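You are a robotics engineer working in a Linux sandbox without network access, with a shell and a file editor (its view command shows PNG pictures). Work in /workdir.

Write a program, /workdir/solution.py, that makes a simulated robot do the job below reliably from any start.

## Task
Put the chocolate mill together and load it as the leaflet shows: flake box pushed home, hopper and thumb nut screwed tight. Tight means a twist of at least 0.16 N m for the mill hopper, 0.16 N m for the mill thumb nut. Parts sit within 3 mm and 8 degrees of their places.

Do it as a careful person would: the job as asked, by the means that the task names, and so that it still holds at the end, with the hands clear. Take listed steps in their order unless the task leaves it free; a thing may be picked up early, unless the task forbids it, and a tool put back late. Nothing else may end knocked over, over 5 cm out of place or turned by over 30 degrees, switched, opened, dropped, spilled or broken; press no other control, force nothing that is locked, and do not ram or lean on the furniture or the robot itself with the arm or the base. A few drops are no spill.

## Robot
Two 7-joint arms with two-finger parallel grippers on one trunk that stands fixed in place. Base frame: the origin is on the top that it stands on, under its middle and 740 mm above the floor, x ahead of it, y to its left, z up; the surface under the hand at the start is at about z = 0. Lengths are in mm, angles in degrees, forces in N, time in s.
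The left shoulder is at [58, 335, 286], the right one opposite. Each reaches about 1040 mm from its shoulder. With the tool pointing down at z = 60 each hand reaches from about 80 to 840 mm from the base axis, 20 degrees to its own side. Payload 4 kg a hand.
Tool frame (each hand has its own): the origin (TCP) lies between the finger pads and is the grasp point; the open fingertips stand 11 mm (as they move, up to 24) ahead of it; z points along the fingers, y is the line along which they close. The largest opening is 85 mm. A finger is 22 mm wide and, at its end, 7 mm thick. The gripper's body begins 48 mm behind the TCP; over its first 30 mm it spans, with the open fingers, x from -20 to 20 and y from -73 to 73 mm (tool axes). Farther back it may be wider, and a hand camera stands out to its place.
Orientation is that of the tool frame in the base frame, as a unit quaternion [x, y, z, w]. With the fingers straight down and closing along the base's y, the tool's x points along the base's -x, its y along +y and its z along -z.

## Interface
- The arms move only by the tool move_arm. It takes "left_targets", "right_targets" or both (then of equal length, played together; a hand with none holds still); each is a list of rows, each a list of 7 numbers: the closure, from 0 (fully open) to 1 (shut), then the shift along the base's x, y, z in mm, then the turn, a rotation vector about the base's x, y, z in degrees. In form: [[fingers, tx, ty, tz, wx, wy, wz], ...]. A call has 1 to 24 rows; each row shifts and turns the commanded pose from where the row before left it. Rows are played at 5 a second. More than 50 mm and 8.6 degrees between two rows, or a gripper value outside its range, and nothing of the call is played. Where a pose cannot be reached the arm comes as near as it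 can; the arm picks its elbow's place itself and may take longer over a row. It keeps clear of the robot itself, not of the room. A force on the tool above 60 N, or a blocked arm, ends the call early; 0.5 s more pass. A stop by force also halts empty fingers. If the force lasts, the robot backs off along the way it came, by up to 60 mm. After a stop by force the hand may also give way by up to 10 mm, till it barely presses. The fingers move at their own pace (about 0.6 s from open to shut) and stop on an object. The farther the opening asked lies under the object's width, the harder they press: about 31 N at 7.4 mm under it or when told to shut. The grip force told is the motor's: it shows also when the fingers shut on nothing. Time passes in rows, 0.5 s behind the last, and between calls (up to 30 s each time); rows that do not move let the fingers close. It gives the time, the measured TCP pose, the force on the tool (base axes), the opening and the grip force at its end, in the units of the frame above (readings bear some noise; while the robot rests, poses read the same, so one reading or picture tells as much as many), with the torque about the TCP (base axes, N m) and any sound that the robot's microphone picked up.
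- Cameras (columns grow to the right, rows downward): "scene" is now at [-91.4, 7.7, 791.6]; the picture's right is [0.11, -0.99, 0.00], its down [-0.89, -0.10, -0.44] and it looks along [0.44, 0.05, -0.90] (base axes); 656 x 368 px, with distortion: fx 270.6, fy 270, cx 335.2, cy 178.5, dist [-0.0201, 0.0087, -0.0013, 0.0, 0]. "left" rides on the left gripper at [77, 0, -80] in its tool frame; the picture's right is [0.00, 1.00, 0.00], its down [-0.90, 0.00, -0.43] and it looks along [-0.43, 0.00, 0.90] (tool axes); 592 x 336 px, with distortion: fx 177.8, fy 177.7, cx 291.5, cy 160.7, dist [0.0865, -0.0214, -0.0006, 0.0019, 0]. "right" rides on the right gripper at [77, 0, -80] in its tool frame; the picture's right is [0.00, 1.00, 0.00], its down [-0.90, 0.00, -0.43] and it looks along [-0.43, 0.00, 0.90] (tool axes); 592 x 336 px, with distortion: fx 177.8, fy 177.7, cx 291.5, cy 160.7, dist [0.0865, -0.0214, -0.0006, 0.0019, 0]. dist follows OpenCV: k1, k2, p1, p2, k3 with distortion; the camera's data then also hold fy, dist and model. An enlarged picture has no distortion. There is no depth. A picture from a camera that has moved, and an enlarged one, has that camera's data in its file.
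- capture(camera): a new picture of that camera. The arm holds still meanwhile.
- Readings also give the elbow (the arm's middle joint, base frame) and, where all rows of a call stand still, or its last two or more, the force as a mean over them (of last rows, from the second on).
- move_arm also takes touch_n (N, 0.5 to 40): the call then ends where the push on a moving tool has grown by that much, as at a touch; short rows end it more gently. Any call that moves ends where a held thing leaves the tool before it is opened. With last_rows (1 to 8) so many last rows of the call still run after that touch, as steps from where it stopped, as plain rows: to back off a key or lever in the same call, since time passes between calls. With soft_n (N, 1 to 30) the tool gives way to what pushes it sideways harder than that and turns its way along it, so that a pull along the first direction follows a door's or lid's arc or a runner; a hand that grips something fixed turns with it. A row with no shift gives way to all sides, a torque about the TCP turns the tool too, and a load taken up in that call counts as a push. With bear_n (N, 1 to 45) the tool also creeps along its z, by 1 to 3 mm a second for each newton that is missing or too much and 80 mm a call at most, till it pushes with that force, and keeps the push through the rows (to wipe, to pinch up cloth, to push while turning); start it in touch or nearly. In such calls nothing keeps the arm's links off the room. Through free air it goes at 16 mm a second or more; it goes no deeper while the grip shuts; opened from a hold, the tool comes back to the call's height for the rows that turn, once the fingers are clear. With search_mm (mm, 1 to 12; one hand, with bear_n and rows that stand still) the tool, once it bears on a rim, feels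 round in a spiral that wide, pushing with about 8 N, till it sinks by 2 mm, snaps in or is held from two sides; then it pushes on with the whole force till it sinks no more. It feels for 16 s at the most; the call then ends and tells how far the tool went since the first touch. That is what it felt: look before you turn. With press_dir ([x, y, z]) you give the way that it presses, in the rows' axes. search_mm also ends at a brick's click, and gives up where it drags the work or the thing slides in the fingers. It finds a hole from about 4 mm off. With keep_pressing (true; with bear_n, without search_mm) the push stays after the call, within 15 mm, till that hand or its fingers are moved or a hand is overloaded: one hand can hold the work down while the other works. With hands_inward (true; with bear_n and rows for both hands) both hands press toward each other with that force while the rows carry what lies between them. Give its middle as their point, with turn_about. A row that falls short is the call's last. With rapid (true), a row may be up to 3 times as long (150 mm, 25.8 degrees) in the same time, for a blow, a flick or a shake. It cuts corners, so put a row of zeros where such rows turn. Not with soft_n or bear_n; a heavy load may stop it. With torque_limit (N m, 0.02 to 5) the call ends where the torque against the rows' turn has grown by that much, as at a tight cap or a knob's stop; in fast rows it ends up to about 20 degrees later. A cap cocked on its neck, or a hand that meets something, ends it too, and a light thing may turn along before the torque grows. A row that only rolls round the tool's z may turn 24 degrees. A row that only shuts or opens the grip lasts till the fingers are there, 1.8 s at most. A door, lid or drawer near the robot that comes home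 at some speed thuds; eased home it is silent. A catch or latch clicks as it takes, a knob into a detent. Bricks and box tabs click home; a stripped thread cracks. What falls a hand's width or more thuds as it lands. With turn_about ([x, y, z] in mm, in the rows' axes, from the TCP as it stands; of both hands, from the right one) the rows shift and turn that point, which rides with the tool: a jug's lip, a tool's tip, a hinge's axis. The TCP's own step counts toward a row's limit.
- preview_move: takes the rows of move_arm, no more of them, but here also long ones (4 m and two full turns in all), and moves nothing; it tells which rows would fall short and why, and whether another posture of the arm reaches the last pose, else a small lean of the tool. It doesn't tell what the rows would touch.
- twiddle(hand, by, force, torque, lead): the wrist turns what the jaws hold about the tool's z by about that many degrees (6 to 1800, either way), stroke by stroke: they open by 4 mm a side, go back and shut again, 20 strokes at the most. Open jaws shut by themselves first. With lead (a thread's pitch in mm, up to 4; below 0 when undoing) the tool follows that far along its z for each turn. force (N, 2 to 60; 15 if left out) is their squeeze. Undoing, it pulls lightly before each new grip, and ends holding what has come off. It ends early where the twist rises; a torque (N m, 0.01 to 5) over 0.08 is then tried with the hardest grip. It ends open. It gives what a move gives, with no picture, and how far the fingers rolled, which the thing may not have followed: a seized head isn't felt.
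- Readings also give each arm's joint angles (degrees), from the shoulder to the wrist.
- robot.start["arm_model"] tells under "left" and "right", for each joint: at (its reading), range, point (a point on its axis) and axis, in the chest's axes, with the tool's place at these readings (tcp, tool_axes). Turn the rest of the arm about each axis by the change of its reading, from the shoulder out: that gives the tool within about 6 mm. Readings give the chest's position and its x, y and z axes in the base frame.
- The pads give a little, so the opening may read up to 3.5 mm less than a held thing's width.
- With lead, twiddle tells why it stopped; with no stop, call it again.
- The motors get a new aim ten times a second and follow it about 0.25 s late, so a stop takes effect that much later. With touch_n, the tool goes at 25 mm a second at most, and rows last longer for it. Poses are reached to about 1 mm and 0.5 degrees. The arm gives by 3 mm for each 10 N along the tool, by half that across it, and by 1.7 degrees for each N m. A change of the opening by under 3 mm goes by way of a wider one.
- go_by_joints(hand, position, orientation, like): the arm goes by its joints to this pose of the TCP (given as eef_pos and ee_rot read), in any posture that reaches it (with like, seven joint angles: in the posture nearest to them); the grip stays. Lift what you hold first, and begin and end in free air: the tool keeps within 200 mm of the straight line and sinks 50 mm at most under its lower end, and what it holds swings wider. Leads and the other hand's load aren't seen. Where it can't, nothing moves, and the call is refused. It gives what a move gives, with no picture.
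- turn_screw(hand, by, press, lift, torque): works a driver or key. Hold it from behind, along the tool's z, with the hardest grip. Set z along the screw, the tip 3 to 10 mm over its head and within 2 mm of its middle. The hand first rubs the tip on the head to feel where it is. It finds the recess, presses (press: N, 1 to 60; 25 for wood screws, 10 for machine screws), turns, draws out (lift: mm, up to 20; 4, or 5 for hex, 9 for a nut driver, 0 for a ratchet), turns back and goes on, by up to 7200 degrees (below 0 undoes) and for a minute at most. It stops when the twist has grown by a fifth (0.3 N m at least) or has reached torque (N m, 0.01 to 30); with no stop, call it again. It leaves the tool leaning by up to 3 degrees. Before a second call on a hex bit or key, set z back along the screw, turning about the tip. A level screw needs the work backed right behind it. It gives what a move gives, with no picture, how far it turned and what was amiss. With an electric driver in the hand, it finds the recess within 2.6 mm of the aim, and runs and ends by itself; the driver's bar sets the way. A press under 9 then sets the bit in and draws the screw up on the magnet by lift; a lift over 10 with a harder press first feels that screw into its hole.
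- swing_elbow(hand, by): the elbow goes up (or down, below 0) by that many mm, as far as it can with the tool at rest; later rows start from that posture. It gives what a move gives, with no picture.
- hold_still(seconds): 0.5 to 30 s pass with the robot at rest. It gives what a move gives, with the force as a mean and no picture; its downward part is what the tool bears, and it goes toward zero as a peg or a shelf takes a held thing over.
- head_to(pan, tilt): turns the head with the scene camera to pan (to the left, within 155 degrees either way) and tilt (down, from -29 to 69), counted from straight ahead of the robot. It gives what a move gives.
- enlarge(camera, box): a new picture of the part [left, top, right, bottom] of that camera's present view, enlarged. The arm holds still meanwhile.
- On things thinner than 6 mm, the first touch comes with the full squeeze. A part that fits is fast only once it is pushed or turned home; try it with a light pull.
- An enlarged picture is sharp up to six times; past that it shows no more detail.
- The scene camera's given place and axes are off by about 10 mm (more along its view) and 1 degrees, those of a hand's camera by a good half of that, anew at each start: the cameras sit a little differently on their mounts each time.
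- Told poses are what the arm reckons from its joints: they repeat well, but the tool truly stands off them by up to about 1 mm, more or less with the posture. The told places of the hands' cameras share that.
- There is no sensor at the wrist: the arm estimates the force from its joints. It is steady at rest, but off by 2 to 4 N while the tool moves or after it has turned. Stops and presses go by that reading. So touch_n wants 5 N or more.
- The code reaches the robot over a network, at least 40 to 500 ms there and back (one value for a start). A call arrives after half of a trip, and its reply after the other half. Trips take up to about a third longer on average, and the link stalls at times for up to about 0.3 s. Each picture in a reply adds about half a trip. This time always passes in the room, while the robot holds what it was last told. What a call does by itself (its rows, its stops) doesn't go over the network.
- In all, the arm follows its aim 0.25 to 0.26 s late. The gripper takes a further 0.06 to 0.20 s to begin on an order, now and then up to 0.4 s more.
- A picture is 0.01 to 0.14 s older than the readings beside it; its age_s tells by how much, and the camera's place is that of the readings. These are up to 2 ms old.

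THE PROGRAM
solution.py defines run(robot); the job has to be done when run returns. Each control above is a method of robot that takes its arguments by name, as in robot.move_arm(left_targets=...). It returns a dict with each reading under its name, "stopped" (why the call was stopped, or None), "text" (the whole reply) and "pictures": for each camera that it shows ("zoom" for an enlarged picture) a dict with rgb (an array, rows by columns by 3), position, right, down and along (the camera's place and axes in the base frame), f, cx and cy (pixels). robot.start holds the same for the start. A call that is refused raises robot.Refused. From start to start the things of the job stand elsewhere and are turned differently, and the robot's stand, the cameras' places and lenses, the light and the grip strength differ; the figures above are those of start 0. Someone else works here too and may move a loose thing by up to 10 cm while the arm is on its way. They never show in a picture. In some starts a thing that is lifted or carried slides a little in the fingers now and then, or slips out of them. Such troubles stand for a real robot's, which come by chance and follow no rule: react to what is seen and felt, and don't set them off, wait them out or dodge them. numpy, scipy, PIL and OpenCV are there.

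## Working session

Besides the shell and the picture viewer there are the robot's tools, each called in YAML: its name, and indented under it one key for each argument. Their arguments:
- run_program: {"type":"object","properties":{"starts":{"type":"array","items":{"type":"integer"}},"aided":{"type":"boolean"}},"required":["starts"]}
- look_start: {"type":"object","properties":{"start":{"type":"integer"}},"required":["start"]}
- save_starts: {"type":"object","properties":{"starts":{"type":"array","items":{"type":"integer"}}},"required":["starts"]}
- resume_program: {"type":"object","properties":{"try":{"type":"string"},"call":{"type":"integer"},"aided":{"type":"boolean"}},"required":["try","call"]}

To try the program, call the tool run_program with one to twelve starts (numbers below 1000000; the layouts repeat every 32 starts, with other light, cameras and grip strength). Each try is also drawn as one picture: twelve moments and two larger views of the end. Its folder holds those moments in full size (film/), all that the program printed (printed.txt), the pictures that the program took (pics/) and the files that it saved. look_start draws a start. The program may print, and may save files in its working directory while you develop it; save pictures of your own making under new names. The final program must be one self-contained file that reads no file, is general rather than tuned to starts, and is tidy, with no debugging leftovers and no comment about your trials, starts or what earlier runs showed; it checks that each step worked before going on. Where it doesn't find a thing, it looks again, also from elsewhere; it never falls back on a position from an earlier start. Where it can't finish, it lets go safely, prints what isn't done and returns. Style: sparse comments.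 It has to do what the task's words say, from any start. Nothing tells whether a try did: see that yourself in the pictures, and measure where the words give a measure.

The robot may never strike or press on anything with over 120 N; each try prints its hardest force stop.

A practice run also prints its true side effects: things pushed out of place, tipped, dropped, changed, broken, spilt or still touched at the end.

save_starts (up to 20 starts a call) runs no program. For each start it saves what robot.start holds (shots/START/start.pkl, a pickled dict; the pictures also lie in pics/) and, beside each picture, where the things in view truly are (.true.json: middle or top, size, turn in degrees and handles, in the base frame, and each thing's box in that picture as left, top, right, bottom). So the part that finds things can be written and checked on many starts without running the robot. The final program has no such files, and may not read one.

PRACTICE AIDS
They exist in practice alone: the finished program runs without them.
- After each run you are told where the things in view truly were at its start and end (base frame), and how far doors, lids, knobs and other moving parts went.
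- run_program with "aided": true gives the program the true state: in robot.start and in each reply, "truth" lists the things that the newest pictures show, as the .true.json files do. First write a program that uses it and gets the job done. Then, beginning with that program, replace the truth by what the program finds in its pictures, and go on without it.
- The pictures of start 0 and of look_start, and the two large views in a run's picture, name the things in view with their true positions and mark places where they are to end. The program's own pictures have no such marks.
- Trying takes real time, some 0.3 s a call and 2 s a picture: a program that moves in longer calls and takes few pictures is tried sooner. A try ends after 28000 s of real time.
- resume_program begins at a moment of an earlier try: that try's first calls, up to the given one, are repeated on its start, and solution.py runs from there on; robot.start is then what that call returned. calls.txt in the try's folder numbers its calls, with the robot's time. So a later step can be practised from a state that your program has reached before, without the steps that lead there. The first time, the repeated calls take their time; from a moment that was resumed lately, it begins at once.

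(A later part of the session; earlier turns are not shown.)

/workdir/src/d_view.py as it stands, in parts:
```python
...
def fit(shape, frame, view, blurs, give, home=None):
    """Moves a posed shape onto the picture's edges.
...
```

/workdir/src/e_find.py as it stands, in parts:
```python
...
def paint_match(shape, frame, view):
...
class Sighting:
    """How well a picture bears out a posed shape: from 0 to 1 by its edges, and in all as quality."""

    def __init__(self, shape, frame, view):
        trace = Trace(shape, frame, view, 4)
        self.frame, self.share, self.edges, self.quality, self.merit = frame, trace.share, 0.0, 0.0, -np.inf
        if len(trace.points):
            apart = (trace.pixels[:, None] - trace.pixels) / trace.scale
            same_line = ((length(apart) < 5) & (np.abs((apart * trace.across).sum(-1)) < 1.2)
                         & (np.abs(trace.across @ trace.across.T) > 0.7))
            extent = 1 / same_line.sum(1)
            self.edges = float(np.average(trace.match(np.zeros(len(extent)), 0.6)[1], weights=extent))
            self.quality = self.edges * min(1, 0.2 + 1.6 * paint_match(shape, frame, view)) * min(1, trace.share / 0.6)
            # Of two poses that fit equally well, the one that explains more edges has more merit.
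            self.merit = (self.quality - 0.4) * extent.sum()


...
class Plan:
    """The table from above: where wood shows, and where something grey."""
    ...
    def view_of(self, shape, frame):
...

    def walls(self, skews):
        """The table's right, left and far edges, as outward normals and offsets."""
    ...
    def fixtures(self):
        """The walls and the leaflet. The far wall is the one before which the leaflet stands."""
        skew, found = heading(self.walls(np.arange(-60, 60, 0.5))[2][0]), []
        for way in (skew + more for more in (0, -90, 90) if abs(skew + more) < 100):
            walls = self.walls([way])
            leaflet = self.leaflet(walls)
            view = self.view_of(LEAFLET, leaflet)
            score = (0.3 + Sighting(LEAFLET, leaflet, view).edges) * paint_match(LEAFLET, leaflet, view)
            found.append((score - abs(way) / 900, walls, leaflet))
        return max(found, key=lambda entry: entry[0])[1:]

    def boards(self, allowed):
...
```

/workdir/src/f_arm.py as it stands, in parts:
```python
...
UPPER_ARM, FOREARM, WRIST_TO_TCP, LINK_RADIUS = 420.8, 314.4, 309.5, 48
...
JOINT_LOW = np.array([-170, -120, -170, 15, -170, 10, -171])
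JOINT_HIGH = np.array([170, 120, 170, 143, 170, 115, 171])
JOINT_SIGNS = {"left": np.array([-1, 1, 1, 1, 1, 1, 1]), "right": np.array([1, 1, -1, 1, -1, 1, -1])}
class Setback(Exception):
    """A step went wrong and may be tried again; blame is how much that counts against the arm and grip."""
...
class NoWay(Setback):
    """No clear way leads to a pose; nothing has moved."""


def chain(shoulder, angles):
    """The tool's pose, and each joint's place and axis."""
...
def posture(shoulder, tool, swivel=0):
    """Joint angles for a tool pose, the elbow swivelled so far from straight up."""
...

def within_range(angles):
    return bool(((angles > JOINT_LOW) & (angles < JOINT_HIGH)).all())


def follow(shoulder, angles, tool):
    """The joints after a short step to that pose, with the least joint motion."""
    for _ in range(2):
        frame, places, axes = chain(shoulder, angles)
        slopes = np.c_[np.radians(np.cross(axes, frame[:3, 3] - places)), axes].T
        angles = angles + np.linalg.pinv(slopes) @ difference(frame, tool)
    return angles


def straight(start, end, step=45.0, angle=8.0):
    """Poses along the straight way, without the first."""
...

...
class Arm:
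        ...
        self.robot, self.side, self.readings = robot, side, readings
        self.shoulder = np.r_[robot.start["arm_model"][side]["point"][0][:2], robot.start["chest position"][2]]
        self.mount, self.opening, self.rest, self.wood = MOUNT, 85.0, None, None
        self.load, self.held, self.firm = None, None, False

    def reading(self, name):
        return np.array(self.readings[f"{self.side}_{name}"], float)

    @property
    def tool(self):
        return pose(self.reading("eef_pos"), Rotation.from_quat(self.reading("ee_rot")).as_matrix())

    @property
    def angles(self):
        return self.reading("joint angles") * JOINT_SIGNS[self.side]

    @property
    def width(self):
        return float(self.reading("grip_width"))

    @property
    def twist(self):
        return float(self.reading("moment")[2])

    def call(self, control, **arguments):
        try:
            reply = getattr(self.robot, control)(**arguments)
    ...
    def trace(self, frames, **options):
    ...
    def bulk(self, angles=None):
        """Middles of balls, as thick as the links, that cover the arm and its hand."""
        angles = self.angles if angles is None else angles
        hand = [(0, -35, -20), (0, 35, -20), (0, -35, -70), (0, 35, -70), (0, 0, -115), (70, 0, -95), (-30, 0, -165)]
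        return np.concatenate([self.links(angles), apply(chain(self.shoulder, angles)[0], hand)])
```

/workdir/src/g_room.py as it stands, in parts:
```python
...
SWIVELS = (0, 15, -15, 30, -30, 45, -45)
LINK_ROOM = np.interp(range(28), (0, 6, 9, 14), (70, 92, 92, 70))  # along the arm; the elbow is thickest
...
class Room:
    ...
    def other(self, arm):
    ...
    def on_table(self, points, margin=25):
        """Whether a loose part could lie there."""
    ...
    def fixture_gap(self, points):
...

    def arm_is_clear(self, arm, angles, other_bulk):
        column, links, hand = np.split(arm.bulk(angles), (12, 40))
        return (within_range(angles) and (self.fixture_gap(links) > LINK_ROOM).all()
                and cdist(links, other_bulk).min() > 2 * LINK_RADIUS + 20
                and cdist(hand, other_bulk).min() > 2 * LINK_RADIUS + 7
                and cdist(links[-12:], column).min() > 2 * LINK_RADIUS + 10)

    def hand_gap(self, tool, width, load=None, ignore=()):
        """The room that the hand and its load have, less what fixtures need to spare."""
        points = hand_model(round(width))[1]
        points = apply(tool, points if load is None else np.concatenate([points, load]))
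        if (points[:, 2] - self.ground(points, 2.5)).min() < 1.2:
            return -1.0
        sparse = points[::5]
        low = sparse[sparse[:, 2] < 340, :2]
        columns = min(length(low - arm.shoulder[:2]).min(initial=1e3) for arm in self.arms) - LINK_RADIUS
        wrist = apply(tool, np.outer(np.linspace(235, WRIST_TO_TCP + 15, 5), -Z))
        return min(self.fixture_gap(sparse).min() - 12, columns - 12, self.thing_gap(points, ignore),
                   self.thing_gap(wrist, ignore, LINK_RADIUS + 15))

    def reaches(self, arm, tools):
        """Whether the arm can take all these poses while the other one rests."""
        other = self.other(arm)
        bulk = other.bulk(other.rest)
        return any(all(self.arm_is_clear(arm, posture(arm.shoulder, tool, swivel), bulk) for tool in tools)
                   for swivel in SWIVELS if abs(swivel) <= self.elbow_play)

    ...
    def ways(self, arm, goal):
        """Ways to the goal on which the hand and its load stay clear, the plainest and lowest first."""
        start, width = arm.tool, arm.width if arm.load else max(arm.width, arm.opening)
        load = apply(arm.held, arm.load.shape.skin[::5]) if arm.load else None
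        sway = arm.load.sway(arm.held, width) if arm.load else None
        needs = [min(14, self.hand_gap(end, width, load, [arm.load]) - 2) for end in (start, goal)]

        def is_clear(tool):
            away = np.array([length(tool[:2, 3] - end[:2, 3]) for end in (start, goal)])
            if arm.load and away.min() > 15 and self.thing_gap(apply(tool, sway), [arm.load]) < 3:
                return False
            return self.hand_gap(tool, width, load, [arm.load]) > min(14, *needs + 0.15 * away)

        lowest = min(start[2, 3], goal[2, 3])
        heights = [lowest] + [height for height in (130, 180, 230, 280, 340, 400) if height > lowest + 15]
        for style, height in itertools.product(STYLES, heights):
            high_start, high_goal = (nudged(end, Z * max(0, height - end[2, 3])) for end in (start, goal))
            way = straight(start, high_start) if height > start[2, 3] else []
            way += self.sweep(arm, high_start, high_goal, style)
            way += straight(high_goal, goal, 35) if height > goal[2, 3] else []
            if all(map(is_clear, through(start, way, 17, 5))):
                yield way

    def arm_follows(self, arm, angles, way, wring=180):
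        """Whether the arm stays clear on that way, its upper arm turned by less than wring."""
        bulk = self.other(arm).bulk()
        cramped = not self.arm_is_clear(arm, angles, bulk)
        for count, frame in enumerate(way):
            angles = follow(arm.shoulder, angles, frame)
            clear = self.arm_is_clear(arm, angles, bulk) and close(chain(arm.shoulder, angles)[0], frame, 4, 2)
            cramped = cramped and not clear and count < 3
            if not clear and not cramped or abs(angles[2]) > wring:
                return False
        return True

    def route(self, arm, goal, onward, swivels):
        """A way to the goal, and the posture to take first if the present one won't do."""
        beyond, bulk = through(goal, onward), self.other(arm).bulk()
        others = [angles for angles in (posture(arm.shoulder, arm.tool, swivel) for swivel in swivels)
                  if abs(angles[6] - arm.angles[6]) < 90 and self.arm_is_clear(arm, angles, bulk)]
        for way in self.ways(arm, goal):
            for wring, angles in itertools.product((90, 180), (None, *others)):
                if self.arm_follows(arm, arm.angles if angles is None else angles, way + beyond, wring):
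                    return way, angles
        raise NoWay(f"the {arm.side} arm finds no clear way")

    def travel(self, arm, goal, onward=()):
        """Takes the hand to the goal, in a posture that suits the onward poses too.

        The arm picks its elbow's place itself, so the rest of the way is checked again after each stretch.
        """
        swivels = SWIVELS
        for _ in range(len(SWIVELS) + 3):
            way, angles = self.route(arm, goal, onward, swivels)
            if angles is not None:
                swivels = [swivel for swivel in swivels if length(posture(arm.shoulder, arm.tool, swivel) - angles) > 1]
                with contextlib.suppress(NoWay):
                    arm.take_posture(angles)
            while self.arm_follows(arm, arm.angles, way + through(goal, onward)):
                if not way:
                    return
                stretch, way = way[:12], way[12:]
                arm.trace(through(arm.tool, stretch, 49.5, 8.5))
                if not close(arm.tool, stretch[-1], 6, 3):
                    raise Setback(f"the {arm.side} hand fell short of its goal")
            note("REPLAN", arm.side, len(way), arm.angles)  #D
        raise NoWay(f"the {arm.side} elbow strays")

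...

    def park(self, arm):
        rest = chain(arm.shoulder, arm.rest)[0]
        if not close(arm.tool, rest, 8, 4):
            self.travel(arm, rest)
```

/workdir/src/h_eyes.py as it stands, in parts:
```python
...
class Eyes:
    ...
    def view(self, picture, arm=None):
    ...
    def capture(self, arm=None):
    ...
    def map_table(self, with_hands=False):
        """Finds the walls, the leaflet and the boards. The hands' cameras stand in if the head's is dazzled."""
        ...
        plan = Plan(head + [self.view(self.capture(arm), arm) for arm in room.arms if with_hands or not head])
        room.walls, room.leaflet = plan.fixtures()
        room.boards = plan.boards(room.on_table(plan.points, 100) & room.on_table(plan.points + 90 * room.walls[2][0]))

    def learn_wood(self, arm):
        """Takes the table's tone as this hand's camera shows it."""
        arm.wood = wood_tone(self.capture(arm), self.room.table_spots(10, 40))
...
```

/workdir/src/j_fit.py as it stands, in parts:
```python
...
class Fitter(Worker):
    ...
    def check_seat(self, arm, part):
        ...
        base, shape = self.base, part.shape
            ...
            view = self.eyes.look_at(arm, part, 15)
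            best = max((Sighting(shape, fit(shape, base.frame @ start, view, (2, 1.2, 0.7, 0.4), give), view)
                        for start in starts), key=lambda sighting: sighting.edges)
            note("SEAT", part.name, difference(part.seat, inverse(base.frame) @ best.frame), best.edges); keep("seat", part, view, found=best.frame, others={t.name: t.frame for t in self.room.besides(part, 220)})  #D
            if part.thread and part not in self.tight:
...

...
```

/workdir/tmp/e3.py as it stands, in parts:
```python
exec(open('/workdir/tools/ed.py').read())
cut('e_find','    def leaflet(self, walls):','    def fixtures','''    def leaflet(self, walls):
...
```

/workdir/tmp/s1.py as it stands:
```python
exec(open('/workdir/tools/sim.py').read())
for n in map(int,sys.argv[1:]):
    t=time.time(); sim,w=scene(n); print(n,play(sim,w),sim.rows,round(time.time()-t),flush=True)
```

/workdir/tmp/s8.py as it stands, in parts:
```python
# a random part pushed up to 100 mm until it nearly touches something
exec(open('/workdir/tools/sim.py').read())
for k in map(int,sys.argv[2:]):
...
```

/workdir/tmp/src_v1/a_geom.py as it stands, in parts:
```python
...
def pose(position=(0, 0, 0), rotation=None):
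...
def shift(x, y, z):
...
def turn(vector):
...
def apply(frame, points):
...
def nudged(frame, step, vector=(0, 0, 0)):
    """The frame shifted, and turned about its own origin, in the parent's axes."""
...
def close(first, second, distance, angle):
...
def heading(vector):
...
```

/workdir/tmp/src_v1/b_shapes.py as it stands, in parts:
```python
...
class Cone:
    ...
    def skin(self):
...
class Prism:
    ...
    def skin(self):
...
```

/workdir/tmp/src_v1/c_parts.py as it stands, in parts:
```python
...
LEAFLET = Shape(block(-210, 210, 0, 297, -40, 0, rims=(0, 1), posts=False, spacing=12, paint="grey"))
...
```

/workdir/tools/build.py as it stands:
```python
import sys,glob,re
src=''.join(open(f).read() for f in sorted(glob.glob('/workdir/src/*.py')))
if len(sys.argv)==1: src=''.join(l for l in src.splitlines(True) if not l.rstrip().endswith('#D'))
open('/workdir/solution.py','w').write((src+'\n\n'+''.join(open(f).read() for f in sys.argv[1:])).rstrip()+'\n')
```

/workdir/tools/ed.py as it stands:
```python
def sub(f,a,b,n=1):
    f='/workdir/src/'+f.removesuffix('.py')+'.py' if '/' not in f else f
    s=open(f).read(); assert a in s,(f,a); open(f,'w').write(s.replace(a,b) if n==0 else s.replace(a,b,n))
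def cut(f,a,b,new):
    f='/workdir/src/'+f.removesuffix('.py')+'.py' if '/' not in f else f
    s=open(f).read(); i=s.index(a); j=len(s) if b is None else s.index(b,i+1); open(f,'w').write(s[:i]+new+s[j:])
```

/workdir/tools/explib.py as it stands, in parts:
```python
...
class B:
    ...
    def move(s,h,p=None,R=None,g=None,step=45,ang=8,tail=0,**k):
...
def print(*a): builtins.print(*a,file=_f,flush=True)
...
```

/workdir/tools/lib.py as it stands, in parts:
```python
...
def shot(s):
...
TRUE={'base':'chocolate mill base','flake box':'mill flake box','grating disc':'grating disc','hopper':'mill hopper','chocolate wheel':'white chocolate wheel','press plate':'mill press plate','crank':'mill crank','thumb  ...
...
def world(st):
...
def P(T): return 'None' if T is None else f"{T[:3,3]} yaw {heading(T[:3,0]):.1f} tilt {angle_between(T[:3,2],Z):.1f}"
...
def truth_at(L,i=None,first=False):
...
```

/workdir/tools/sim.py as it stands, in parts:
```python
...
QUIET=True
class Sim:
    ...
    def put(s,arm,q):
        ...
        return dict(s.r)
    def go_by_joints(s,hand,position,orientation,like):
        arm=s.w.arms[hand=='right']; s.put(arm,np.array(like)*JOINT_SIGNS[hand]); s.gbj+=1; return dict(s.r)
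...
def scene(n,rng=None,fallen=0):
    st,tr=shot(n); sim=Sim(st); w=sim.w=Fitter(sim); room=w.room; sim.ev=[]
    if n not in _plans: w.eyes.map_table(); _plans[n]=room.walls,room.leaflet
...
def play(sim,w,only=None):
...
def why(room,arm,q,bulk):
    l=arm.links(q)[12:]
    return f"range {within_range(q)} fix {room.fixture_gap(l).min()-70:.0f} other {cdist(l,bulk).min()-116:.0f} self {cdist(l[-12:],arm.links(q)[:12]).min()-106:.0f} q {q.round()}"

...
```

```bash
cd /workdir && cat > tmp/s7.py <<'E'
exec(open('/workdir/tools/sim.py').read())
sim,w=scene(7); room=w.room; L,R=w.arms
for p in w.parts[:5]: p.fitted=True; p.frame=w.base.frame@p.seat
w.parts[5].frame=shift(415.9,188.6,0)@turn(Z*-89.2)
sim.put(L,L.rest); sim.put(R,np.array([76,63,-18,103,93,80,-162.])*JOINT_SIGNS['right']); sim.r['right_grip_width']=31.3; R.opening=31; R.readings.update(sim.r)
print(P(R.tool),R.angles,posture(R.shoulder,R.tool),R.rest, room.hand_gap(R.tool,31))
goal=chain(R.shoulder,R.rest)[0]; bulk=L.bulk(); k=0
for way in room.ways(R,goal):
    q=R.angles; k+=1
    for i,f in enumerate(way):
        q=follow(R.shoulder,q,f)
        if not room.arm_is_clear(R,q,bulk): print(len(way),i,why(room,R,q,bulk),(room.fixture_gap(R.bulk(q)[12:40])-LINK_ROOM).round().min(),(room.fixture_gap(R.bulk(q)[12:40])-LINK_ROOM).argmin()); break
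    else: print('ok')
    if k>12: break
print(k)
E
python3 tmp/s7.py
```

```text
[356.63 125.91  55.58] yaw 2.7 tilt 114.8 [ 76.  63.  18. 103. -93.  80. 162.] [ 88.03  61.31   0.   103.   -85.15  65.57 161.76] [-35.  -8.   0.  48.   0. 104.   0.] 24.286562719128035
43 0 range True fix -6 other 91 self 301 q [ 75.  58.  19. 104. -91.  80. 158.] -6.0 15
42 0 range True fix -6 other 91 self 301 q [ 75.  57.  19. 105. -91.  80. 158.] -6.0 15
21 0 range True fix -14 other 114 self 281 q [ 74.  57.  19. 109. -91.  80. 163.] -14.0 16
21 0 range True fix -5 other 91 self 302 q [ 75.  58.  19. 104. -91.  80. 159.] -5.0 15
22 0 range True fix -6 other 91 self 301 q [ 75.  58.  19. 104. -91.  80. 158.] -6.0 15
22 0 range True fix -6 other 91 self 301 q [ 75.  57.  19. 105. -91.  80. 158.] -6.0 15
22 0 range True fix -6 other 91 self 301 q [ 75.  57.  19. 105. -91.  80. 158.] -6.0 15
24 0 range True fix -6 other 91 self 301 q [ 75.  58.  19. 104. -91.  80. 158.] -6.0 15
24 0 range True fix -6 other 91 self 301 q [ 75.  57.  19. 105. -91.  80. 158.] -6.0 15
43 0 range True fix -6 other 91 self 301 q [ 75.  58.  19. 104. -91.  80. 158.] -6.0 15
42 0 range True fix -6 other 91 self 301 q [ 75.  57.  19. 105. -91.  80. 158.] -6.0 15
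11
```

```bash
cd /workdir && grep -n "within_range\|arm_is_clear" src/*.py tools/*.py tmp/s*.py | cut -c1-150; cat > tmp/e4.py <<'E'
exec(open('/workdir/tools/ed.py').read())
cut('f_arm','def within_range','def follow','')
sub('f_arm','''        hand = [(0, -35, -20), (0, 35, -20), (0, -35, -70), (0, 35, -70), (0, 0, -115), (70, 0, -95), (-30, 0, -165)]
''','''        hand = [(0, -35, -20), (0, 35, -20), (0, -35, -70), (0, 35, -70), (0, 0, -115), (-30, 0, -165),
                (70, -18, -95), (70, 18, -95)]
''')
cut('g_room','    def arm_is_clear','    def hand_gap','''    def arm_gap(self, arm, angles, other_bulk):
        """The room that the arm has to spare in that posture; a degree of a joint's range counts as 3 mm."""
        column, links, hand = np.split(arm.bulk(angles), (12, 40))
        apart = min(cdist(links, other_bulk).min() - 20, cdist(hand, other_bulk).min() - 7,
                    cdist(links[-12:], column).min() - 10)
        return min(apart - 2 * LINK_RADIUS, (self.fixture_gap(links) - LINK_ROOM).min(),
                   3 * np.minimum(angles - JOINT_LOW, JOINT_HIGH - angles).min())

''')
sub('g_room','self.arm_is_clear(arm, posture(arm.shoulder, tool, swivel), bulk) for','self.arm_gap(arm, posture(arm.shoulder, tool, swivel), bulk) > 0 for')
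sub('g_room','cramped = not self.arm_is_clear(arm, angles, bulk)','cramped = self.arm_gap(arm, angles, bulk) <= 0')
sub('g_room','clear = self.arm_is_clear(arm, angles, bulk) and','clear = self.arm_gap(arm, angles, bulk) > 0 and')
sub('g_room','and self.arm_is_clear(arm, angles, bulk)]','and self.arm_gap(arm, angles, bulk) > 0]')
sub('g_room','''    def travel(self''','''    def ease(self, arm):
        """Takes the short step that gives the arm most room."""
        bulk = self.other(arm).bulk()
        goals = [nudged(arm.tool, step) for step in itertools.product((0, 25, -25), (0, 25, -25), (25, 0))]
        goals.sort(key=lambda goal: -self.arm_gap(arm, follow(arm.shoulder, arm.angles, goal), bulk))
        for way in (straight(arm.tool, goal, 12) for goal in goals):
            if all(self.hand_gap(tool, arm.spread, arm.load_points, [arm.load]) > 3 for tool in way):
                arm.trace(way)
                return

    def travel(self''')
sub('g_room','''        swivels = SWIVELS
''','''        if self.arm_gap(arm, arm.angles, self.other(arm).bulk()) < 0:
            self.ease(arm)
        swivels = SWIVELS
''')
sub('g_room','''                    raise Setback(f"the {arm.side} hand fell''','''                    self.ease(arm)
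                    raise Setback(f"the {arm.side} hand fell''')
cut('g_room','    def park(self, arm):',None,'''    def park(self, arm):
        rest = chain(arm.shoulder, arm.rest)[0]
        try:
            if not close(arm.tool, rest, 8, 4):
                self.travel(arm, rest)
        except NoWay:
            self.ease(arm)
            self.travel(arm, rest)


''')
sub('g_room','''        start, width = arm.tool, arm.width if arm.load else max(arm.width, arm.opening)
        load = apply(arm.held, arm.load.shape.skin[::5]) if arm.load else None
''','''        start, width, load = arm.tool, arm.spread, arm.load_points
''')
sub('f_arm','''    @property
    def twist''','''    @property
    def spread(self):
        """The widest that the fingers will stand during the next move."""
        return self.width if self.load else max(self.width, self.opening)

    @property
    def load_points(self):
        return apply(self.held, self.load.shape.skin[::5]) if self.load else None

    @property
    def twist''')
sub('f_arm','"""No clear way leads to a pose; nothing has moved."""','"""No clear way leads to a pose."""')
sub('e_find','''        self.frame, self.share, self.edges, self.quality, self.merit = frame, trace.share, 0.0, 0.0, -np.inf
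''','''        self.frame, self.share, self.merit = frame, trace.share, -np.inf
        self.edges = self.paint = self.quality = 0.0
''')
sub('e_find','''            self.quality = self.edges * min(1, 0.2 + 1.6 * paint_match(shape, frame, view)) * min''','''            self.paint = paint_match(shape, frame, view)
            self.quality = self.edges * min(1, 0.2 + 1.6 * self.paint) * min''')
sub('e_find','from 0 to 1 by its edges, and in all as quality','from 0 to 1 by its edges, by its paint, and in all as quality')
sub('e_find','''            view = self.view_of(LEAFLET, leaflet)
            score = (0.3 + Sighting(LEAFLET, leaflet, view).edges) * paint_match(LEAFLET, leaflet, view)
            found.append((score - abs(way) / 900, walls, leaflet))
''','''            seen = Sighting(LEAFLET, leaflet, self.view_of(LEAFLET, leaflet))
            found.append(((0.3 + seen.edges) * seen.paint - abs(way) / 900, walls, leaflet))
''')
sub('j_fit','''            best = max((Sighting(shape, fit(shape, base.frame @ start, view, (2, 1.2, 0.7, 0.4), give), view)
                        for start in starts), key=lambda sighting: sighting.edges)
''','''            seated, *stuck = (Sighting(shape, fit(shape, base.frame @ start, view, (2, 1.2, 0.7, 0.4), give), view)
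                              for start in starts)
            # Higher up the spindle its edges may line up with the rims of other parts, so its paint has to show too.
            stuck = [sighting for sighting in stuck if part is self.box or sighting.paint > 0.25]
            best = max([seated, *stuck], key=lambda sighting: sighting.edges)
''')
sub('/workdir/tools/sim.py','range {within_range(q)} ','')
sub('/workdir/tools/sim.py','''    def go_by_joints''','''    def capture(s,camera): return s.start
    def go_by_joints''')
E
python3 tmp/e4.py; grep -n "def nudged" -A6 src/a_geom.py; cat >> tmp/s7.py <<'E'
room.park(R); print(R.angles,sim.rows,sim.ev)
E
sed -i 's/not room.arm_is_clear(R,q,bulk)/room.arm_gap(R,q,bulk)<0/' tmp/s7.py; python3 tmp/s7.py | tail -2; ls shots | sort -n | head -80 | tr '\n' ' '
```

```text
src/f_arm.py:57:def within_range(angles):
src/g_room.py:73:    def arm_is_clear(self, arm, angles, other_bulk):
src/g_room.py:75:        return (within_range(angles) and (self.fixture_gap(links) > LINK_ROOM).all()
src/g_room.py:97:        return any(all(self.arm_is_clear(arm, posture(arm.shoulder, tool, swivel), bulk) for tool in tools)
src/g_room.py:145:        cramped = not self.arm_is_clear(arm, angles, bulk)
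src/g_room.py:148:            clear = self.arm_is_clear(arm, angles, bulk) and close(chain(arm.shoulder, angles)[0], frame, 4, 2)
src/g_room.py:158:                  if abs(angles[6] - arm.angles[6]) < 90 and self.arm_is_clear(arm, angles, bulk)]
tools/sim.py:84:    return f"range {within_range(q)} fix {room.fixture_gap(l).min()-70:.0f} other {cdist(l,bulk).min()-116:.0f} self {cdist(l[-12:],ar
tmp/s5.py:15:                if not room.arm_is_clear(arm,q,b): print('   ',i,len(way),why(room,arm,q,b)); break
tmp/s7.py:12:        if not room.arm_is_clear(R,q,bulk): print(len(way),i,why(room,R,q,bulk),(room.fixture_gap(R.bulk(q)[12:40])-LINK_ROOM).round().mi
52:def nudged(frame, step, vector=(0, 0, 0)):
53-    """The frame shifted, and turned about its own origin, in the parent's axes."""
54-    return pose(frame[:3, 3] + step, turn(vector)[:3, :3] @ frame[:3, :3])
55-
56-
57-def difference(start, end):
58-    """The shift and the turn that lead from one pose to another."""
11
[ 49.99 -15.27 -37.56  48.03 -37.26 111.16  22.13] 25 []
0 1 2 3 4 5 6 7 8 9 10 11 12 13 14 15 27 30 32 33 34 35 36 37 38 39 40 41 42 43 44 45 46 47 54 55 56 57 58 59 60 61 62 63 64 65 66 67 68 69 70 71 72 73 74 75 76 77 78 79 86 87 88 91 94 96 97 98 99 100 101 123 126 130 158 162 1000 1001 1002 1003 
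```

```bash
cd /workdir && cat > tmp/lay.py <<'E'
exec(open('/workdir/tools/lib.py').read())
T=collections.defaultdict(dict)
for d in glob.glob('/workdir/shots/*'):
    n=int(d.split('/')[-1]); T[n%32].update(shot(n)[1])
for f in sorted(glob.glob('/workdir/runs/*/log.pkl')):
    l=int(f.split('/')[-2].split('start')[1])%32
    if all(v in T[l] for v in TRUE.values()) and sum('board' in k for k in T[l])==2: continue
    for k,v in truth_at(pickle.load(open(f,'rb')),first=True).items(): T[l].setdefault(k,v)
print({l:[v for v in TRUE.values() if v not in T[l]] for l in T if not all(v in T[l] for v in TRUE.values())})
pickle.dump(dict(T),open('/workdir/tmp/layouts.pkl','wb'))
E
python3 tmp/lay.py; sed -i "s|    st,tr=shot(n); sim=Sim(st)|    st=shot(n)[0]; tr=pickle.load(open('/workdir/tmp/layouts.pkl','rb'))[n%32]; sim=Sim(st)|" tools/sim.py
export OMP_NUM_THREADS=1; (timeout 550 python3 tmp/s1.py $(seq 1024 2 1055) > tmp/o1.txt 2>&1 & timeout 550 python3 tmp/s1.py $(seq 1025 2 1055) > tmp/o2.txt 2>&1; wait); sort tmp/o1.txt tmp/o2.txt | cut -c1-260
```

```text
{}
1024 ['hopper0: stage', 'wheel0: stage'] 799 10
1025 ['crank0: stage'] 805 9
1026 ['plate0: stage'] 684 8
1027 [] 647 6
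1028 ['disc0: stage'] 881 19
1029 ['plate0: stage'] 773 9
1030 ['crank0: stage'] 698 8
1031 ['disc0: stage', 'hopper0: stage', 'plate0: stage', 'nut0: stage'] 1029 21
1032 ['wheel0: stage'] 849 9
1034 ['hopper0: stage', 'crank0: stage'] 890 20
1036 [] 675 6
1038 ['plate0: stage', 'crank0: stage'] 889 14
1040 ['disc0: arm finds no clear way', 'crank0: stage'] 772 18
```

```bash
cd /workdir && export OMP_NUM_THREADS=1; timeout -s INT 60 python3 tmp/s1.py 1033 2>&1 | grep -v "^ *[~^]" | tail -40 | cut -c1-170; ps aux --sort=-%cpu | head -5 | cut -c1-150
```

```text
Traceback (most recent call last):
  File "/workdir/tmp/s1.py", line 3, in <module>
    t=time.time(); sim,w=scene(n); print(n,play(sim,w),sim.rows,round(time.time()-t),flush=True)
  File "<string>", line 72, in play
  File "/workdir/src/j_fit.py", line 265, in advance
    elif arm := self.take(part, part.grips, self.mounting):
  File "/workdir/src/i_job.py", line 186, in take
    self.look_over(arm, part, part.frame @ grip.frame)
  File "/workdir/src/i_job.py", line 177, in look_over
    if self.bring_to_any((arm, tool) for tool in tools):
  File "/workdir/src/i_job.py", line 74, in bring_to_any
    self.bring(arm, tool)
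  File "/workdir/src/i_job.py", line 65, in bring
    self.room.travel(arm, tool, onward)
  File "/workdir/src/g_room.py", line 184, in travel
    way, angles = self.route(arm, goal, onward, swivels)
  File "/workdir/src/g_room.py", line 161, in route
    if self.arm_follows(arm, arm.angles if angles is None else angles, way + beyond, wring):
  File "/workdir/src/g_room.py", line 147, in arm_follows
    angles = follow(arm.shoulder, angles, frame)
  File "/workdir/src/f_arm.py", line 60, in follow
    frame, places, axes = chain(shoulder, angles)
  File "/workdir/src/f_arm.py", line 32, in chain
    frame = frame @ turn(axis * angle) @ shift(0, 0, link)
  File "/workdir/src/a_geom.py", line 37, in turn
    return pose(rotation=cv2.Rodrigues(np.radians(np.asarray(vector, float)))[0])
  File "/workdir/src/a_geom.py", line 25, in pose
    result = np.eye(4)
KeyboardInterrupt
USER       PID %CPU %MEM    VSZ   RSS TTY      STAT START   TIME COMMAND
root      1576  0.4  0.0      0     0 ?        I    Dec22   2:34 [kdamond.0]
root         1  0.4  0.3  67696 14544 ?        S<Ll Dec22   2:38 /process_api --firecracker-init --addr 0.0.0.0:2024 --max-ws-buffer-size 32768 --bloc
root      8731  0.0  0.0      0     0 ?        I    04:52   0:01 [kworker/0:1-mm_percpu_wq]
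```

```bash
cd /workdir && cat > tmp/s8.py <<'E'
exec(open('/workdir/tools/sim.py').read())
sim,w=scene(int(sys.argv[1])); room=w.room; QUIET=False; print([round(x[1]) for x in room.walls])
old=room.route; fails=[0]
def route(arm,goal,onward,sw):
    t=time.time()
    try: return old(arm,goal,onward,sw)
    except NoWay:
        bulk=room.other(arm).bulk()
        print('NOWAY',round(time.time()-t),arm.side,P(arm.tool),'->',P(goal),arm.angles,'gap',room.arm_gap(arm,arm.angles,bulk),[round(room.arm_gap(arm,posture(arm.shoulder,goal,s),bulk)) for s in SWIVELS],flush=True)
        for way in itertools.islice(room.ways(arm,goal),3):
            q=arm.angles
            for i,f in enumerate(way):
                q=follow(arm.shoulder,q,f)
                if room.arm_gap(arm,q,bulk)<0: print('    ',len(way),i,why(room,arm,q,bulk)); break
        fails[0]+=1
        if fails[0]>=int(sys.argv[2]): os._exit(0)
        raise
room.route=route
print(play(sim,w))
E
export OMP_NUM_THREADS=1; (timeout 200 python3 -u tmp/s8.py 1033 3 > tmp/o1.txt 2>&1 & timeout 200 python3 -u tmp/s8.py 1042 3 > tmp/o2.txt 2>&1; wait); cat tmp/o1.txt tmp/o2.txt | cut -c1-260
```

```text
[750, 420, 575]
NOWAY 3 left [384.2  301.64 693.07] yaw -5.0 tilt 144.0 -> [141.  -63.  167.5] yaw -26.0 tilt 180.0 [-94.99  16.29 142.11  48.   -40.81 112.6   23.99] gap 7.185198478398803 [-5, -35, 40, -69, 41, -86, 41]
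     18 5 fix 21 other 320 self 396 q [-89.  29. 113.  68. -46. 101.  16.]
     18 5 fix 15 other 313 self 390 q [-92.  30. 115.  69. -47. 104.  16.]
     19 5 fix 15 other 312 self 389 q [-94.  30. 117.  67. -47. 107.  15.]
NOWAY 4 left [384.2  301.64 693.07] yaw -5.0 tilt 144.0 -> [141.  -63.  117.5] yaw -26.0 tilt 180.0 [-94.99  16.29 142.11  48.   -40.81 112.6   23.99] gap 7.185198478398803 [-10, -49, 41, -72, 41, -100, 41]
     19 6 fix 4 other 304 self 392 q [-88.  32. 108.  72. -48.  97.  16.]
     19 5 fix 16 other 315 self 393 q [-90.  30. 113.  69. -47. 101.  16.]
     20 5 fix 15 other 313 self 390 q [-92.  30. 115.  69. -47. 104.  16.]
NOWAY 3 left [384.2  301.64 693.07] yaw -5.0 tilt 144.0 -> [141.  -63.  237.5] yaw -26.0 tilt 180.0 [-94.99  16.29 142.11  48.   -40.81 112.6   23.99] gap 7.185198478398803 [1, -35, 35, -50, 41, -69, 41]
     16 5 fix 16 other 314 self 390 q [-93.  30. 116.  68. -47. 104.  16.]
     17 5 fix 15 other 312 self 389 q [-94.  30. 117.  67. -47. 107.  15.]
     17 5 fix 17 other 314 self 391 q [-96.  30. 119.  65. -47. 110.  14.]
[745, 415, 665]
GRIP flake box left 17.40 5.30 [264.9  153.78  44.82] yaw -51.0 tilt 180.0
LINE UP flake box [0. 0. 0. 0. 0. 0.] held [-54.    -0.    36.82] 0.00
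NOWAY 5 left [ 187.5 -179.   200. ] yaw -180.0 tilt 180.0 -> [384.21 301.64 692.86] yaw -5.0 tilt 144.0 [-56.56  37.66 -34.31  79.22  21.55  69.65  87.24] gap 42.19709016355611 [-12, 22, -49, 25, -83, 15, -111]
     22 16 fix 16 other 499 self 432 q [-18.   2.  -4.  55.   0.  95.  24.]
     23 17 fix 16 other 499 self 432 q [-18.   1.  -4.  55.   0.  96.  24.]
     24 17 fix 17 other 490 self 432 q [-19.   3.  -6.  54.   1.  97.  29.]
NOWAY 6 left [ 212.5 -154.   200. ] yaw -180.0 tilt 180.0 -> [384.21 301.64 692.86] yaw -5.0 tilt 144.0 [-52.01  35.55 -34.71  83.12  20.94  67.84  90.37] gap 58.67530128595746 [-12, 22, -49, 25, -83, 15, -111]
     23 16 fix 17 other 494 self 427 q [-18.   3.  -6.  57.   0.  94.  28.]
     24 17 fix 17 other 495 self 428 q [-18.   2.  -6.  57.   0.  95.  28.]
     25 18 fix 16 other 496 self 429 q [-17.   2.  -6.  55.   0.  97.  28.]
NOWAY 5 left [ 212.5 -154.   200. ] yaw -180.0 tilt 180.0 -> [384.21 301.64 692.86] yaw -5.0 tilt 144.0 [-52.01  35.55 -34.71  83.12  20.94  67.84  90.37] gap 58.67530128595746 [-12, 22, -49, 25, -83, 15, -111]
     23 16 fix 17 other 494 self 427 q [-18.   3.  -6.  57.   0.  94.  28.]
     24 17 fix 17 other 495 self 428 q [-18.   2.  -6.  57.   0.  95.  28.]
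     25 18 fix 16 other 496 self 429 q [-17.   2.  -6.  55.   0.  97.  28.]
```

```bash
cd /workdir && for f in runs/0{19,20,21,22,24,34}_*/out.txt; do s=${f#*start}; s=${s%/*}; l=$((s%32)); case $l in 7|9|17|18|31|10|11|29|2) echo "$l $s $(grep -m1 walls $f | cut -c8-32) replans $(grep -c REPLAN $f) gbj $(grep -c go_b $f) noway $(grep -c 'no clear way' $f)";; esac; done | sort -n; cat > tmp/w5.py <<'E'
exec(open('/workdir/tools/lib.py').read())
f=lambda a:np.array([heading(a[0][2][0]),*[w[1] for w in a[0]],*a[1][:2,3]])
o={};[o.update(pickle.load(open(f'/workdir/tmp/w3_{k}.pkl','rb'))) for k in (0,1)]
med={l:np.median([v for n in o if n%32==l for v in o[n]],0) for l in range(32)}
LT=pickle.load(open('/workdir/tmp/layouts.pkl','rb')); E=[]; seen=set()
for p in sorted(glob.glob('/workdir/runs/*/log.pkl'))[::-1]:
    run=p.split('/')[-2]; n=int(run.split('start')[1])
    if int(run[:3])<19 or n in seen: continue
    seen.add(n)
    L=pickle.load(open(p,'rb')); room,eyes=world(L[0]['reply']); pics={}; turned=False
    for l in L[1:]:
        if l['kind']!='call': continue
        room.arms[0].readings.update(l['reply']); turned|=l['name']=='head_to'
        if turned and l['name']=='capture': pics.update(l['reply']['pictures'])
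        if len(pics)==3: break
    h=[] if eyes.dazzled else [eyes.view(pics['scene'])]; a=[eyes.view(pics[arm.side],arm) for arm in room.arms]; row=[]
    for v in (h or a,h+a):
        plan=Plan(v); fx=room.walls,room.leaflet=plan.fixtures()
        B=plan.boards(room.on_table(plan.points, 100) & room.on_table(plan.points + 90 * room.walls[2][0]))
        T=[t['centre'][:2] for k,t in LT[n%32].items() if 'board' in k]
        row.append(np.r_[f(fx)-med[n%32],len(B),cdist(T,[b[:2,3] for b in B]).min(1).max() if B else 999])
    E.append(row)
    if (np.abs(row)>(4,45,45,45,30,30,2,40)).any(): print(run,*np.round(row).astype(int))
E=np.array(E); print(len(E)); print(E.mean(0)); print(E.std(0)); print(E.min(0)); print(E.max(0))
E
python3 tmp/w5.py
```

```text
2 34 walls [270, 900, 540] [ar replans 0 gbj 3 noway 0
2 34 walls [270, 900, 540] [ar replans 0 gbj 3 noway 0
2 66 walls [270, 920, 550] [ar replans 0 gbj 3 noway 0
2 98 walls [270, 895, 535] [ar replans 0 gbj 3 noway 0
7 103 walls [700, 455, 580] [ar replans 0 gbj 8 noway 0
7 7 walls [710, 450, 585] [ar replans 6 gbj 16 noway 6
7 71 walls [700, 485, 595] [ar replans 0 gbj 85 noway 0
7 71 walls [700, 485, 595] [ar replans 3 gbj 6 noway 2
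9 73 walls [720, 440, 580] [ar replans 9 gbj 5 noway 0
10 42 walls [370, 815, 655] [ar replans 0 gbj 2 noway 0
10 74 walls [395, 775, 625] [ar replans 0 gbj 2 noway 0
11 1067 walls [405, 820, 810] [ar replans 0 gbj 2 noway 0
11 43 walls [355, 810, 730] [ar replans 0 gbj 2 noway 0
11 75 walls [375, 795, 750] [ar replans 0 gbj 1 noway 0
17 1073 walls [735, 440, 700] [ar replans 1 gbj 5 noway 0
17 17 walls [710, 440, 670] [ar replans 0 gbj 3 noway 0
17 49 walls [745, 450, 705] [ar replans 0 gbj 1 noway 0
18 18 walls [740, 445, 710] [ar replans 0 gbj 3 noway 0
18 50 walls [740, 455, 695] [ar replans 0 gbj 2 noway 0
29 2013 walls [375, 790, 735] [ar replans 1 gbj 2 noway 0
29 29 walls [375, 795, 730] [ar replans 0 gbj 2 noway 0
29 29 walls [375, 795, 730] [ar replans 0 gbj 3 noway 0
31 31 walls [725, 450, 695] [ar replans 0 gbj 0 noway 0
034_start1067 [ 0 10 25 60 44  5  2 50] [ 0 15 20 60 24 34  2 40]
022_start99 [  2  75  -8  42  30 -18   2  38] [ 1 70 -2 48 23 -4  2 14]
022_start97 [ 0  8  2 10 16  0  2 19] [  0 108  -2   5  16   1   2  18]
022_start100 [ -1   5 -32 -28  -2 -20   2  24] [  0  85  -8   8  -2 -20   2  24]
021_start21 [ -1 -60  30 -12  -2  20   2  25] [  0 -15  25  -8  -2  20   2  24]
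021_start20 [ -2 -60  25   0   6   3   2  20] [  0   0  15  10  -8 -14   2  20]
020_start70 [  0 -10 -25 -15  -8  -6   2   9] [  0  80 -20   0  -8  -7   2   9]
020_start68 [  1  20 -68 -38 -20 -30   2  34] [   0  510 -442  132  212 -525    2  479]
020_start67 [  1 -25 -32 -48 -33   7   2  19] [  0   5  -8  -2 -32  -7   2  19]
019_start64 [  0  10 -15  -2  -4 -14   2  17] [  0  95 -25   8  -4 -13   2  17]
59
[[-0.08 -6.53 -2.12 -5.    0.77 -1.38  2.   17.7 ]
 [ 0.14 21.86 -4.83  8.39  3.84 -9.91  2.   23.16]]
[[ 0.74 20.83 18.32 19.78 14.78 11.93  0.    8.32]
 [ 0.46 69.43 58.55 19.96 29.87 68.78  0.   60.29]]
[[  -2.    -60.    -67.5   -47.5   -32.85  -29.75    2.      6.03]
 [  -0.75  -25.   -442.5   -17.5   -31.52 -525.18    2.      4.06]]
[[  2.5   75.    30.    60.    43.68  20.71   2.    50.24]
 [  2.   510.    30.   132.5  212.09  34.28   2.   479.39]]
```

```bash
cd /workdir && cat > tmp/e5.py <<'E'
exec(open('/workdir/tools/ed.py').read())
sub('h_eyes','''        room.walls, room.leaflet = plan.fixtures()
''','''        room.walls, room.leaflet = plan.fixtures()
        # A camera that sits askew may put the left wall nearer than the shoulder leaves room for.
        leftward, offset = room.walls[1]
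        room.walls[1] = leftward, max(offset, room.arms[0].shoulder @ leftward + 110)
''')
E
python3 tmp/e5.py; export OMP_NUM_THREADS=1; (for n in $(seq 1042 2 1055); do timeout 100 python3 tmp/s1.py $n || echo $n TIMEOUT; done > tmp/o1.txt 2>&1 & for n in $(seq 1033 2 1055); do timeout 100 python3 tmp/s1.py $n || echo $n TIMEOUT; done > tmp/o2.txt 2>&1; wait); sort tmp/o1.txt tmp/o2.txt | cut -c1-260
```

```text
1033 ['made room', 'plate0: stage', 'crank0: stage'] 981 19
1035 [] 636 7
1037 ['plate0: stage'] 725 10
1039 ['disc0: stage'] 789 12
1041 [] 618 6
1042 ['made room'] 691 9
1043 [] 656 6
1044 ['hopper0: stage'] 735 10
1045 ['hopper0: stage', 'crank0: stage'] 809 13
1046 ['crank0: stage'] 785 9
1047 ['plate0: stage', 'crank0: stage'] 804 14
1048 ['made room'] 653 7
1049 ['box0: stage'] 799 9
1050 ['plate0: stage', 'crank0: stage'] 818 21
1051 [] 718 7
1052 [] 615 6
1053 ['hopper0: stage'] 839 12
1054 ['box0: stage', 'crank0: stage'] 969 17
1055 ['wheel0: stage', 'plate0: stage', 'nut0: stage'] 993 16
```

```bash
cd /workdir && python3 tools/build.py tools/dev.py && for r in runs/034_*; do echo -n "$r $(grep -c twiddle $r/calls.txt); "; done; python3 tools/tw.py 034 | tail -24 | cut -c1-200
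```

```text
runs/034_start1067 5; runs/034_start1073 1; runs/034_start2007 4; runs/034_start2010 4; runs/034_start2011 4; runs/034_start2013 4; runs/034_start26 4; runs/034_start27 4; runs/034_start29 4; runs/034_start30 0; runs/034_start31 4; runs/034_start7 4;  nut fingers rolled: 464.0 stopped: the twist at  | o-.23 o-.10 0/0/-.02 1/0/.13 2/0/.18 3/0/.17 4/0/.10 6/0/-.06 7/0/-.17 8/0/.08 9/0/.08 11/0/-.01 12/0/.13 13/-1/-.14 o-.02 13/-1/-.12 14/-1/-.16 16/
== /034_start2011
 hopper fingers rolled: 706.0 stopped: the twist at  | o-.21 o-.08 0/0/-.02 0/0/.14 1/1/.17 3/3/.14 4/4/.17 5/5/.13 6/6/.11 8/6/.02 9/6/.05 10/6/.00 12/6/.12 12/6/.36 o-.10 13/6/-.07 13/6/.44 o-.08 o-
 nut fingers rolled: 490.0 stopped: the twist at  | o-.26 o-.22 0/0/-.25 1/1/.08 2/2/.12 3/4/.10 4/5/.04 6/6/.10 7/7/.10 8/7/.37 o-.13 o-.35 o-.16
== /034_start2013
 hopper fingers rolled: 681.0 stopped: the twist at  | o-.06 o-.10 0/0/-.09 1/1/.23 2/2/.17 3/3/.19 4/5/.19 5/6/.21 6/6/.35 8/6/.31 9/6/.15 10/6/.11 11/6/-.04 13/6/.03 o-.18 o-.15 o-.11
 nut fingers rolled: 516.0 stopped: the twist at  | o-.12 o-.03 0/0/.00 1/1/.23 2/2/.42 3/3/.39 4/4/.44 5/5/.39 7/7/.48 o.16 7/7/.16 8/8/.49 9/9/.46 10/9/.74 o.14 o-.03 o.09
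== ns/034_start26
 hopper fingers rolled: 712.0 stopped: the twist at  | o-.37 o.01 0/0/-.05 1/1/.27 2/2/.15 4/3/.16 4/4/.18 6/6/.23 6/6/.47 o-.23 o-.25 o-.25
 nut fingers rolled: 490.0 stopped: the twist at  | o-.10 o-.22 0/0/-.25 1/1/.20 o-.14 1/1/-.16 2/2/.11 3/3/.21 4/4/.10 5/5/.22 6/5/.30 o-.17 o-.36 o-.12
== ns/034_start27
 hopper fingers rolled: 706.0 stopped: the twist at  | o-.04 o-.10 0/0/-.20 1/0/-.06 2/0/-.02 3/1/.12 4/2/.22 6/4/.26 o-.10 6/4/-.09 7/4/.20 8/5/.21 9/6/.11 9/7/.70 o.03 o-.14 o-.15
 nut fingers rolled: 590.0 stopped: the grip shut | o-.26 o-.16 o-.17 o.02
 nut fingers rolled: 678.0 stopped: the twist at  | o.25 o.20 0/0/.29 1/0/.45 2/2/.52 3/3/.45 4/4/.43 6/5/.40 7/7/.56 7/7/.95 o.18 o.06 o.04
== ns/034_start29
 hopper fingers rolled: 682.0 stopped: the twist at  | o.08 o-.13 0/0/-.14 1/0/.29 2/1/.23 3/3/.32 o-.09 o-.14 o-.10
 nut fingers rolled: 516.0 stopped: the twist at  | o-.18 o-.16 0/0/-.19 1/1/.19 2/2/-.03 3/3/.02 4/4/.13 5/6/.08 6/7/.18 8/8/.26 o-.09 8/8/-.09 9/8/.12 10/8/.29 11/8/.17 12/8/.28 14/8/.27 15/8/.11 16
== ns/034_start30
== ns/034_start31
 hopper fingers rolled: 692.0 stopped: the twist at  | o-.04 o.15 0/0/.06 1/0/.17 2/1/.37 3/2/.38 4/3/.27 5/4/.31 7/5/.33 8/6/.28 9/7/.36 9/7/.92 o-.01 o-.11 o-.01
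 nut fingers rolled: 516.0 stopped: the twist at  | o-.14 o-.02 0/0/-.04 1/1/-.02 2/2/.03 3/3/.20 4/4/.28 6/5/.41 7/6/.41 8/6/.31 9/6/.23 10/6/.26 11/6/.25 13/6/.27 o-.13 o-.14 o.08
== uns/034_start7
 hopper fingers rolled: 691.0 stopped: the twist at  | o-.12 o-.32 0/0/-.27 0/1/.03 2/2/-.04 3/3/-.03 4/4/.15 6/6/.13 7/7/.19 o-.20 7/7/-.14 8/8/.40 o-.24 o-.25 o-.40
 nut fingers rolled: 513.0 stopped: the twist at  | o.04 o-.20 0/0/-.14 1/1/.13 2/2/.15 3/3/.20 4/4/.07 5/5/.04 7/6/.25 8/7/.45 o-.18 o-.31 o-.22
```

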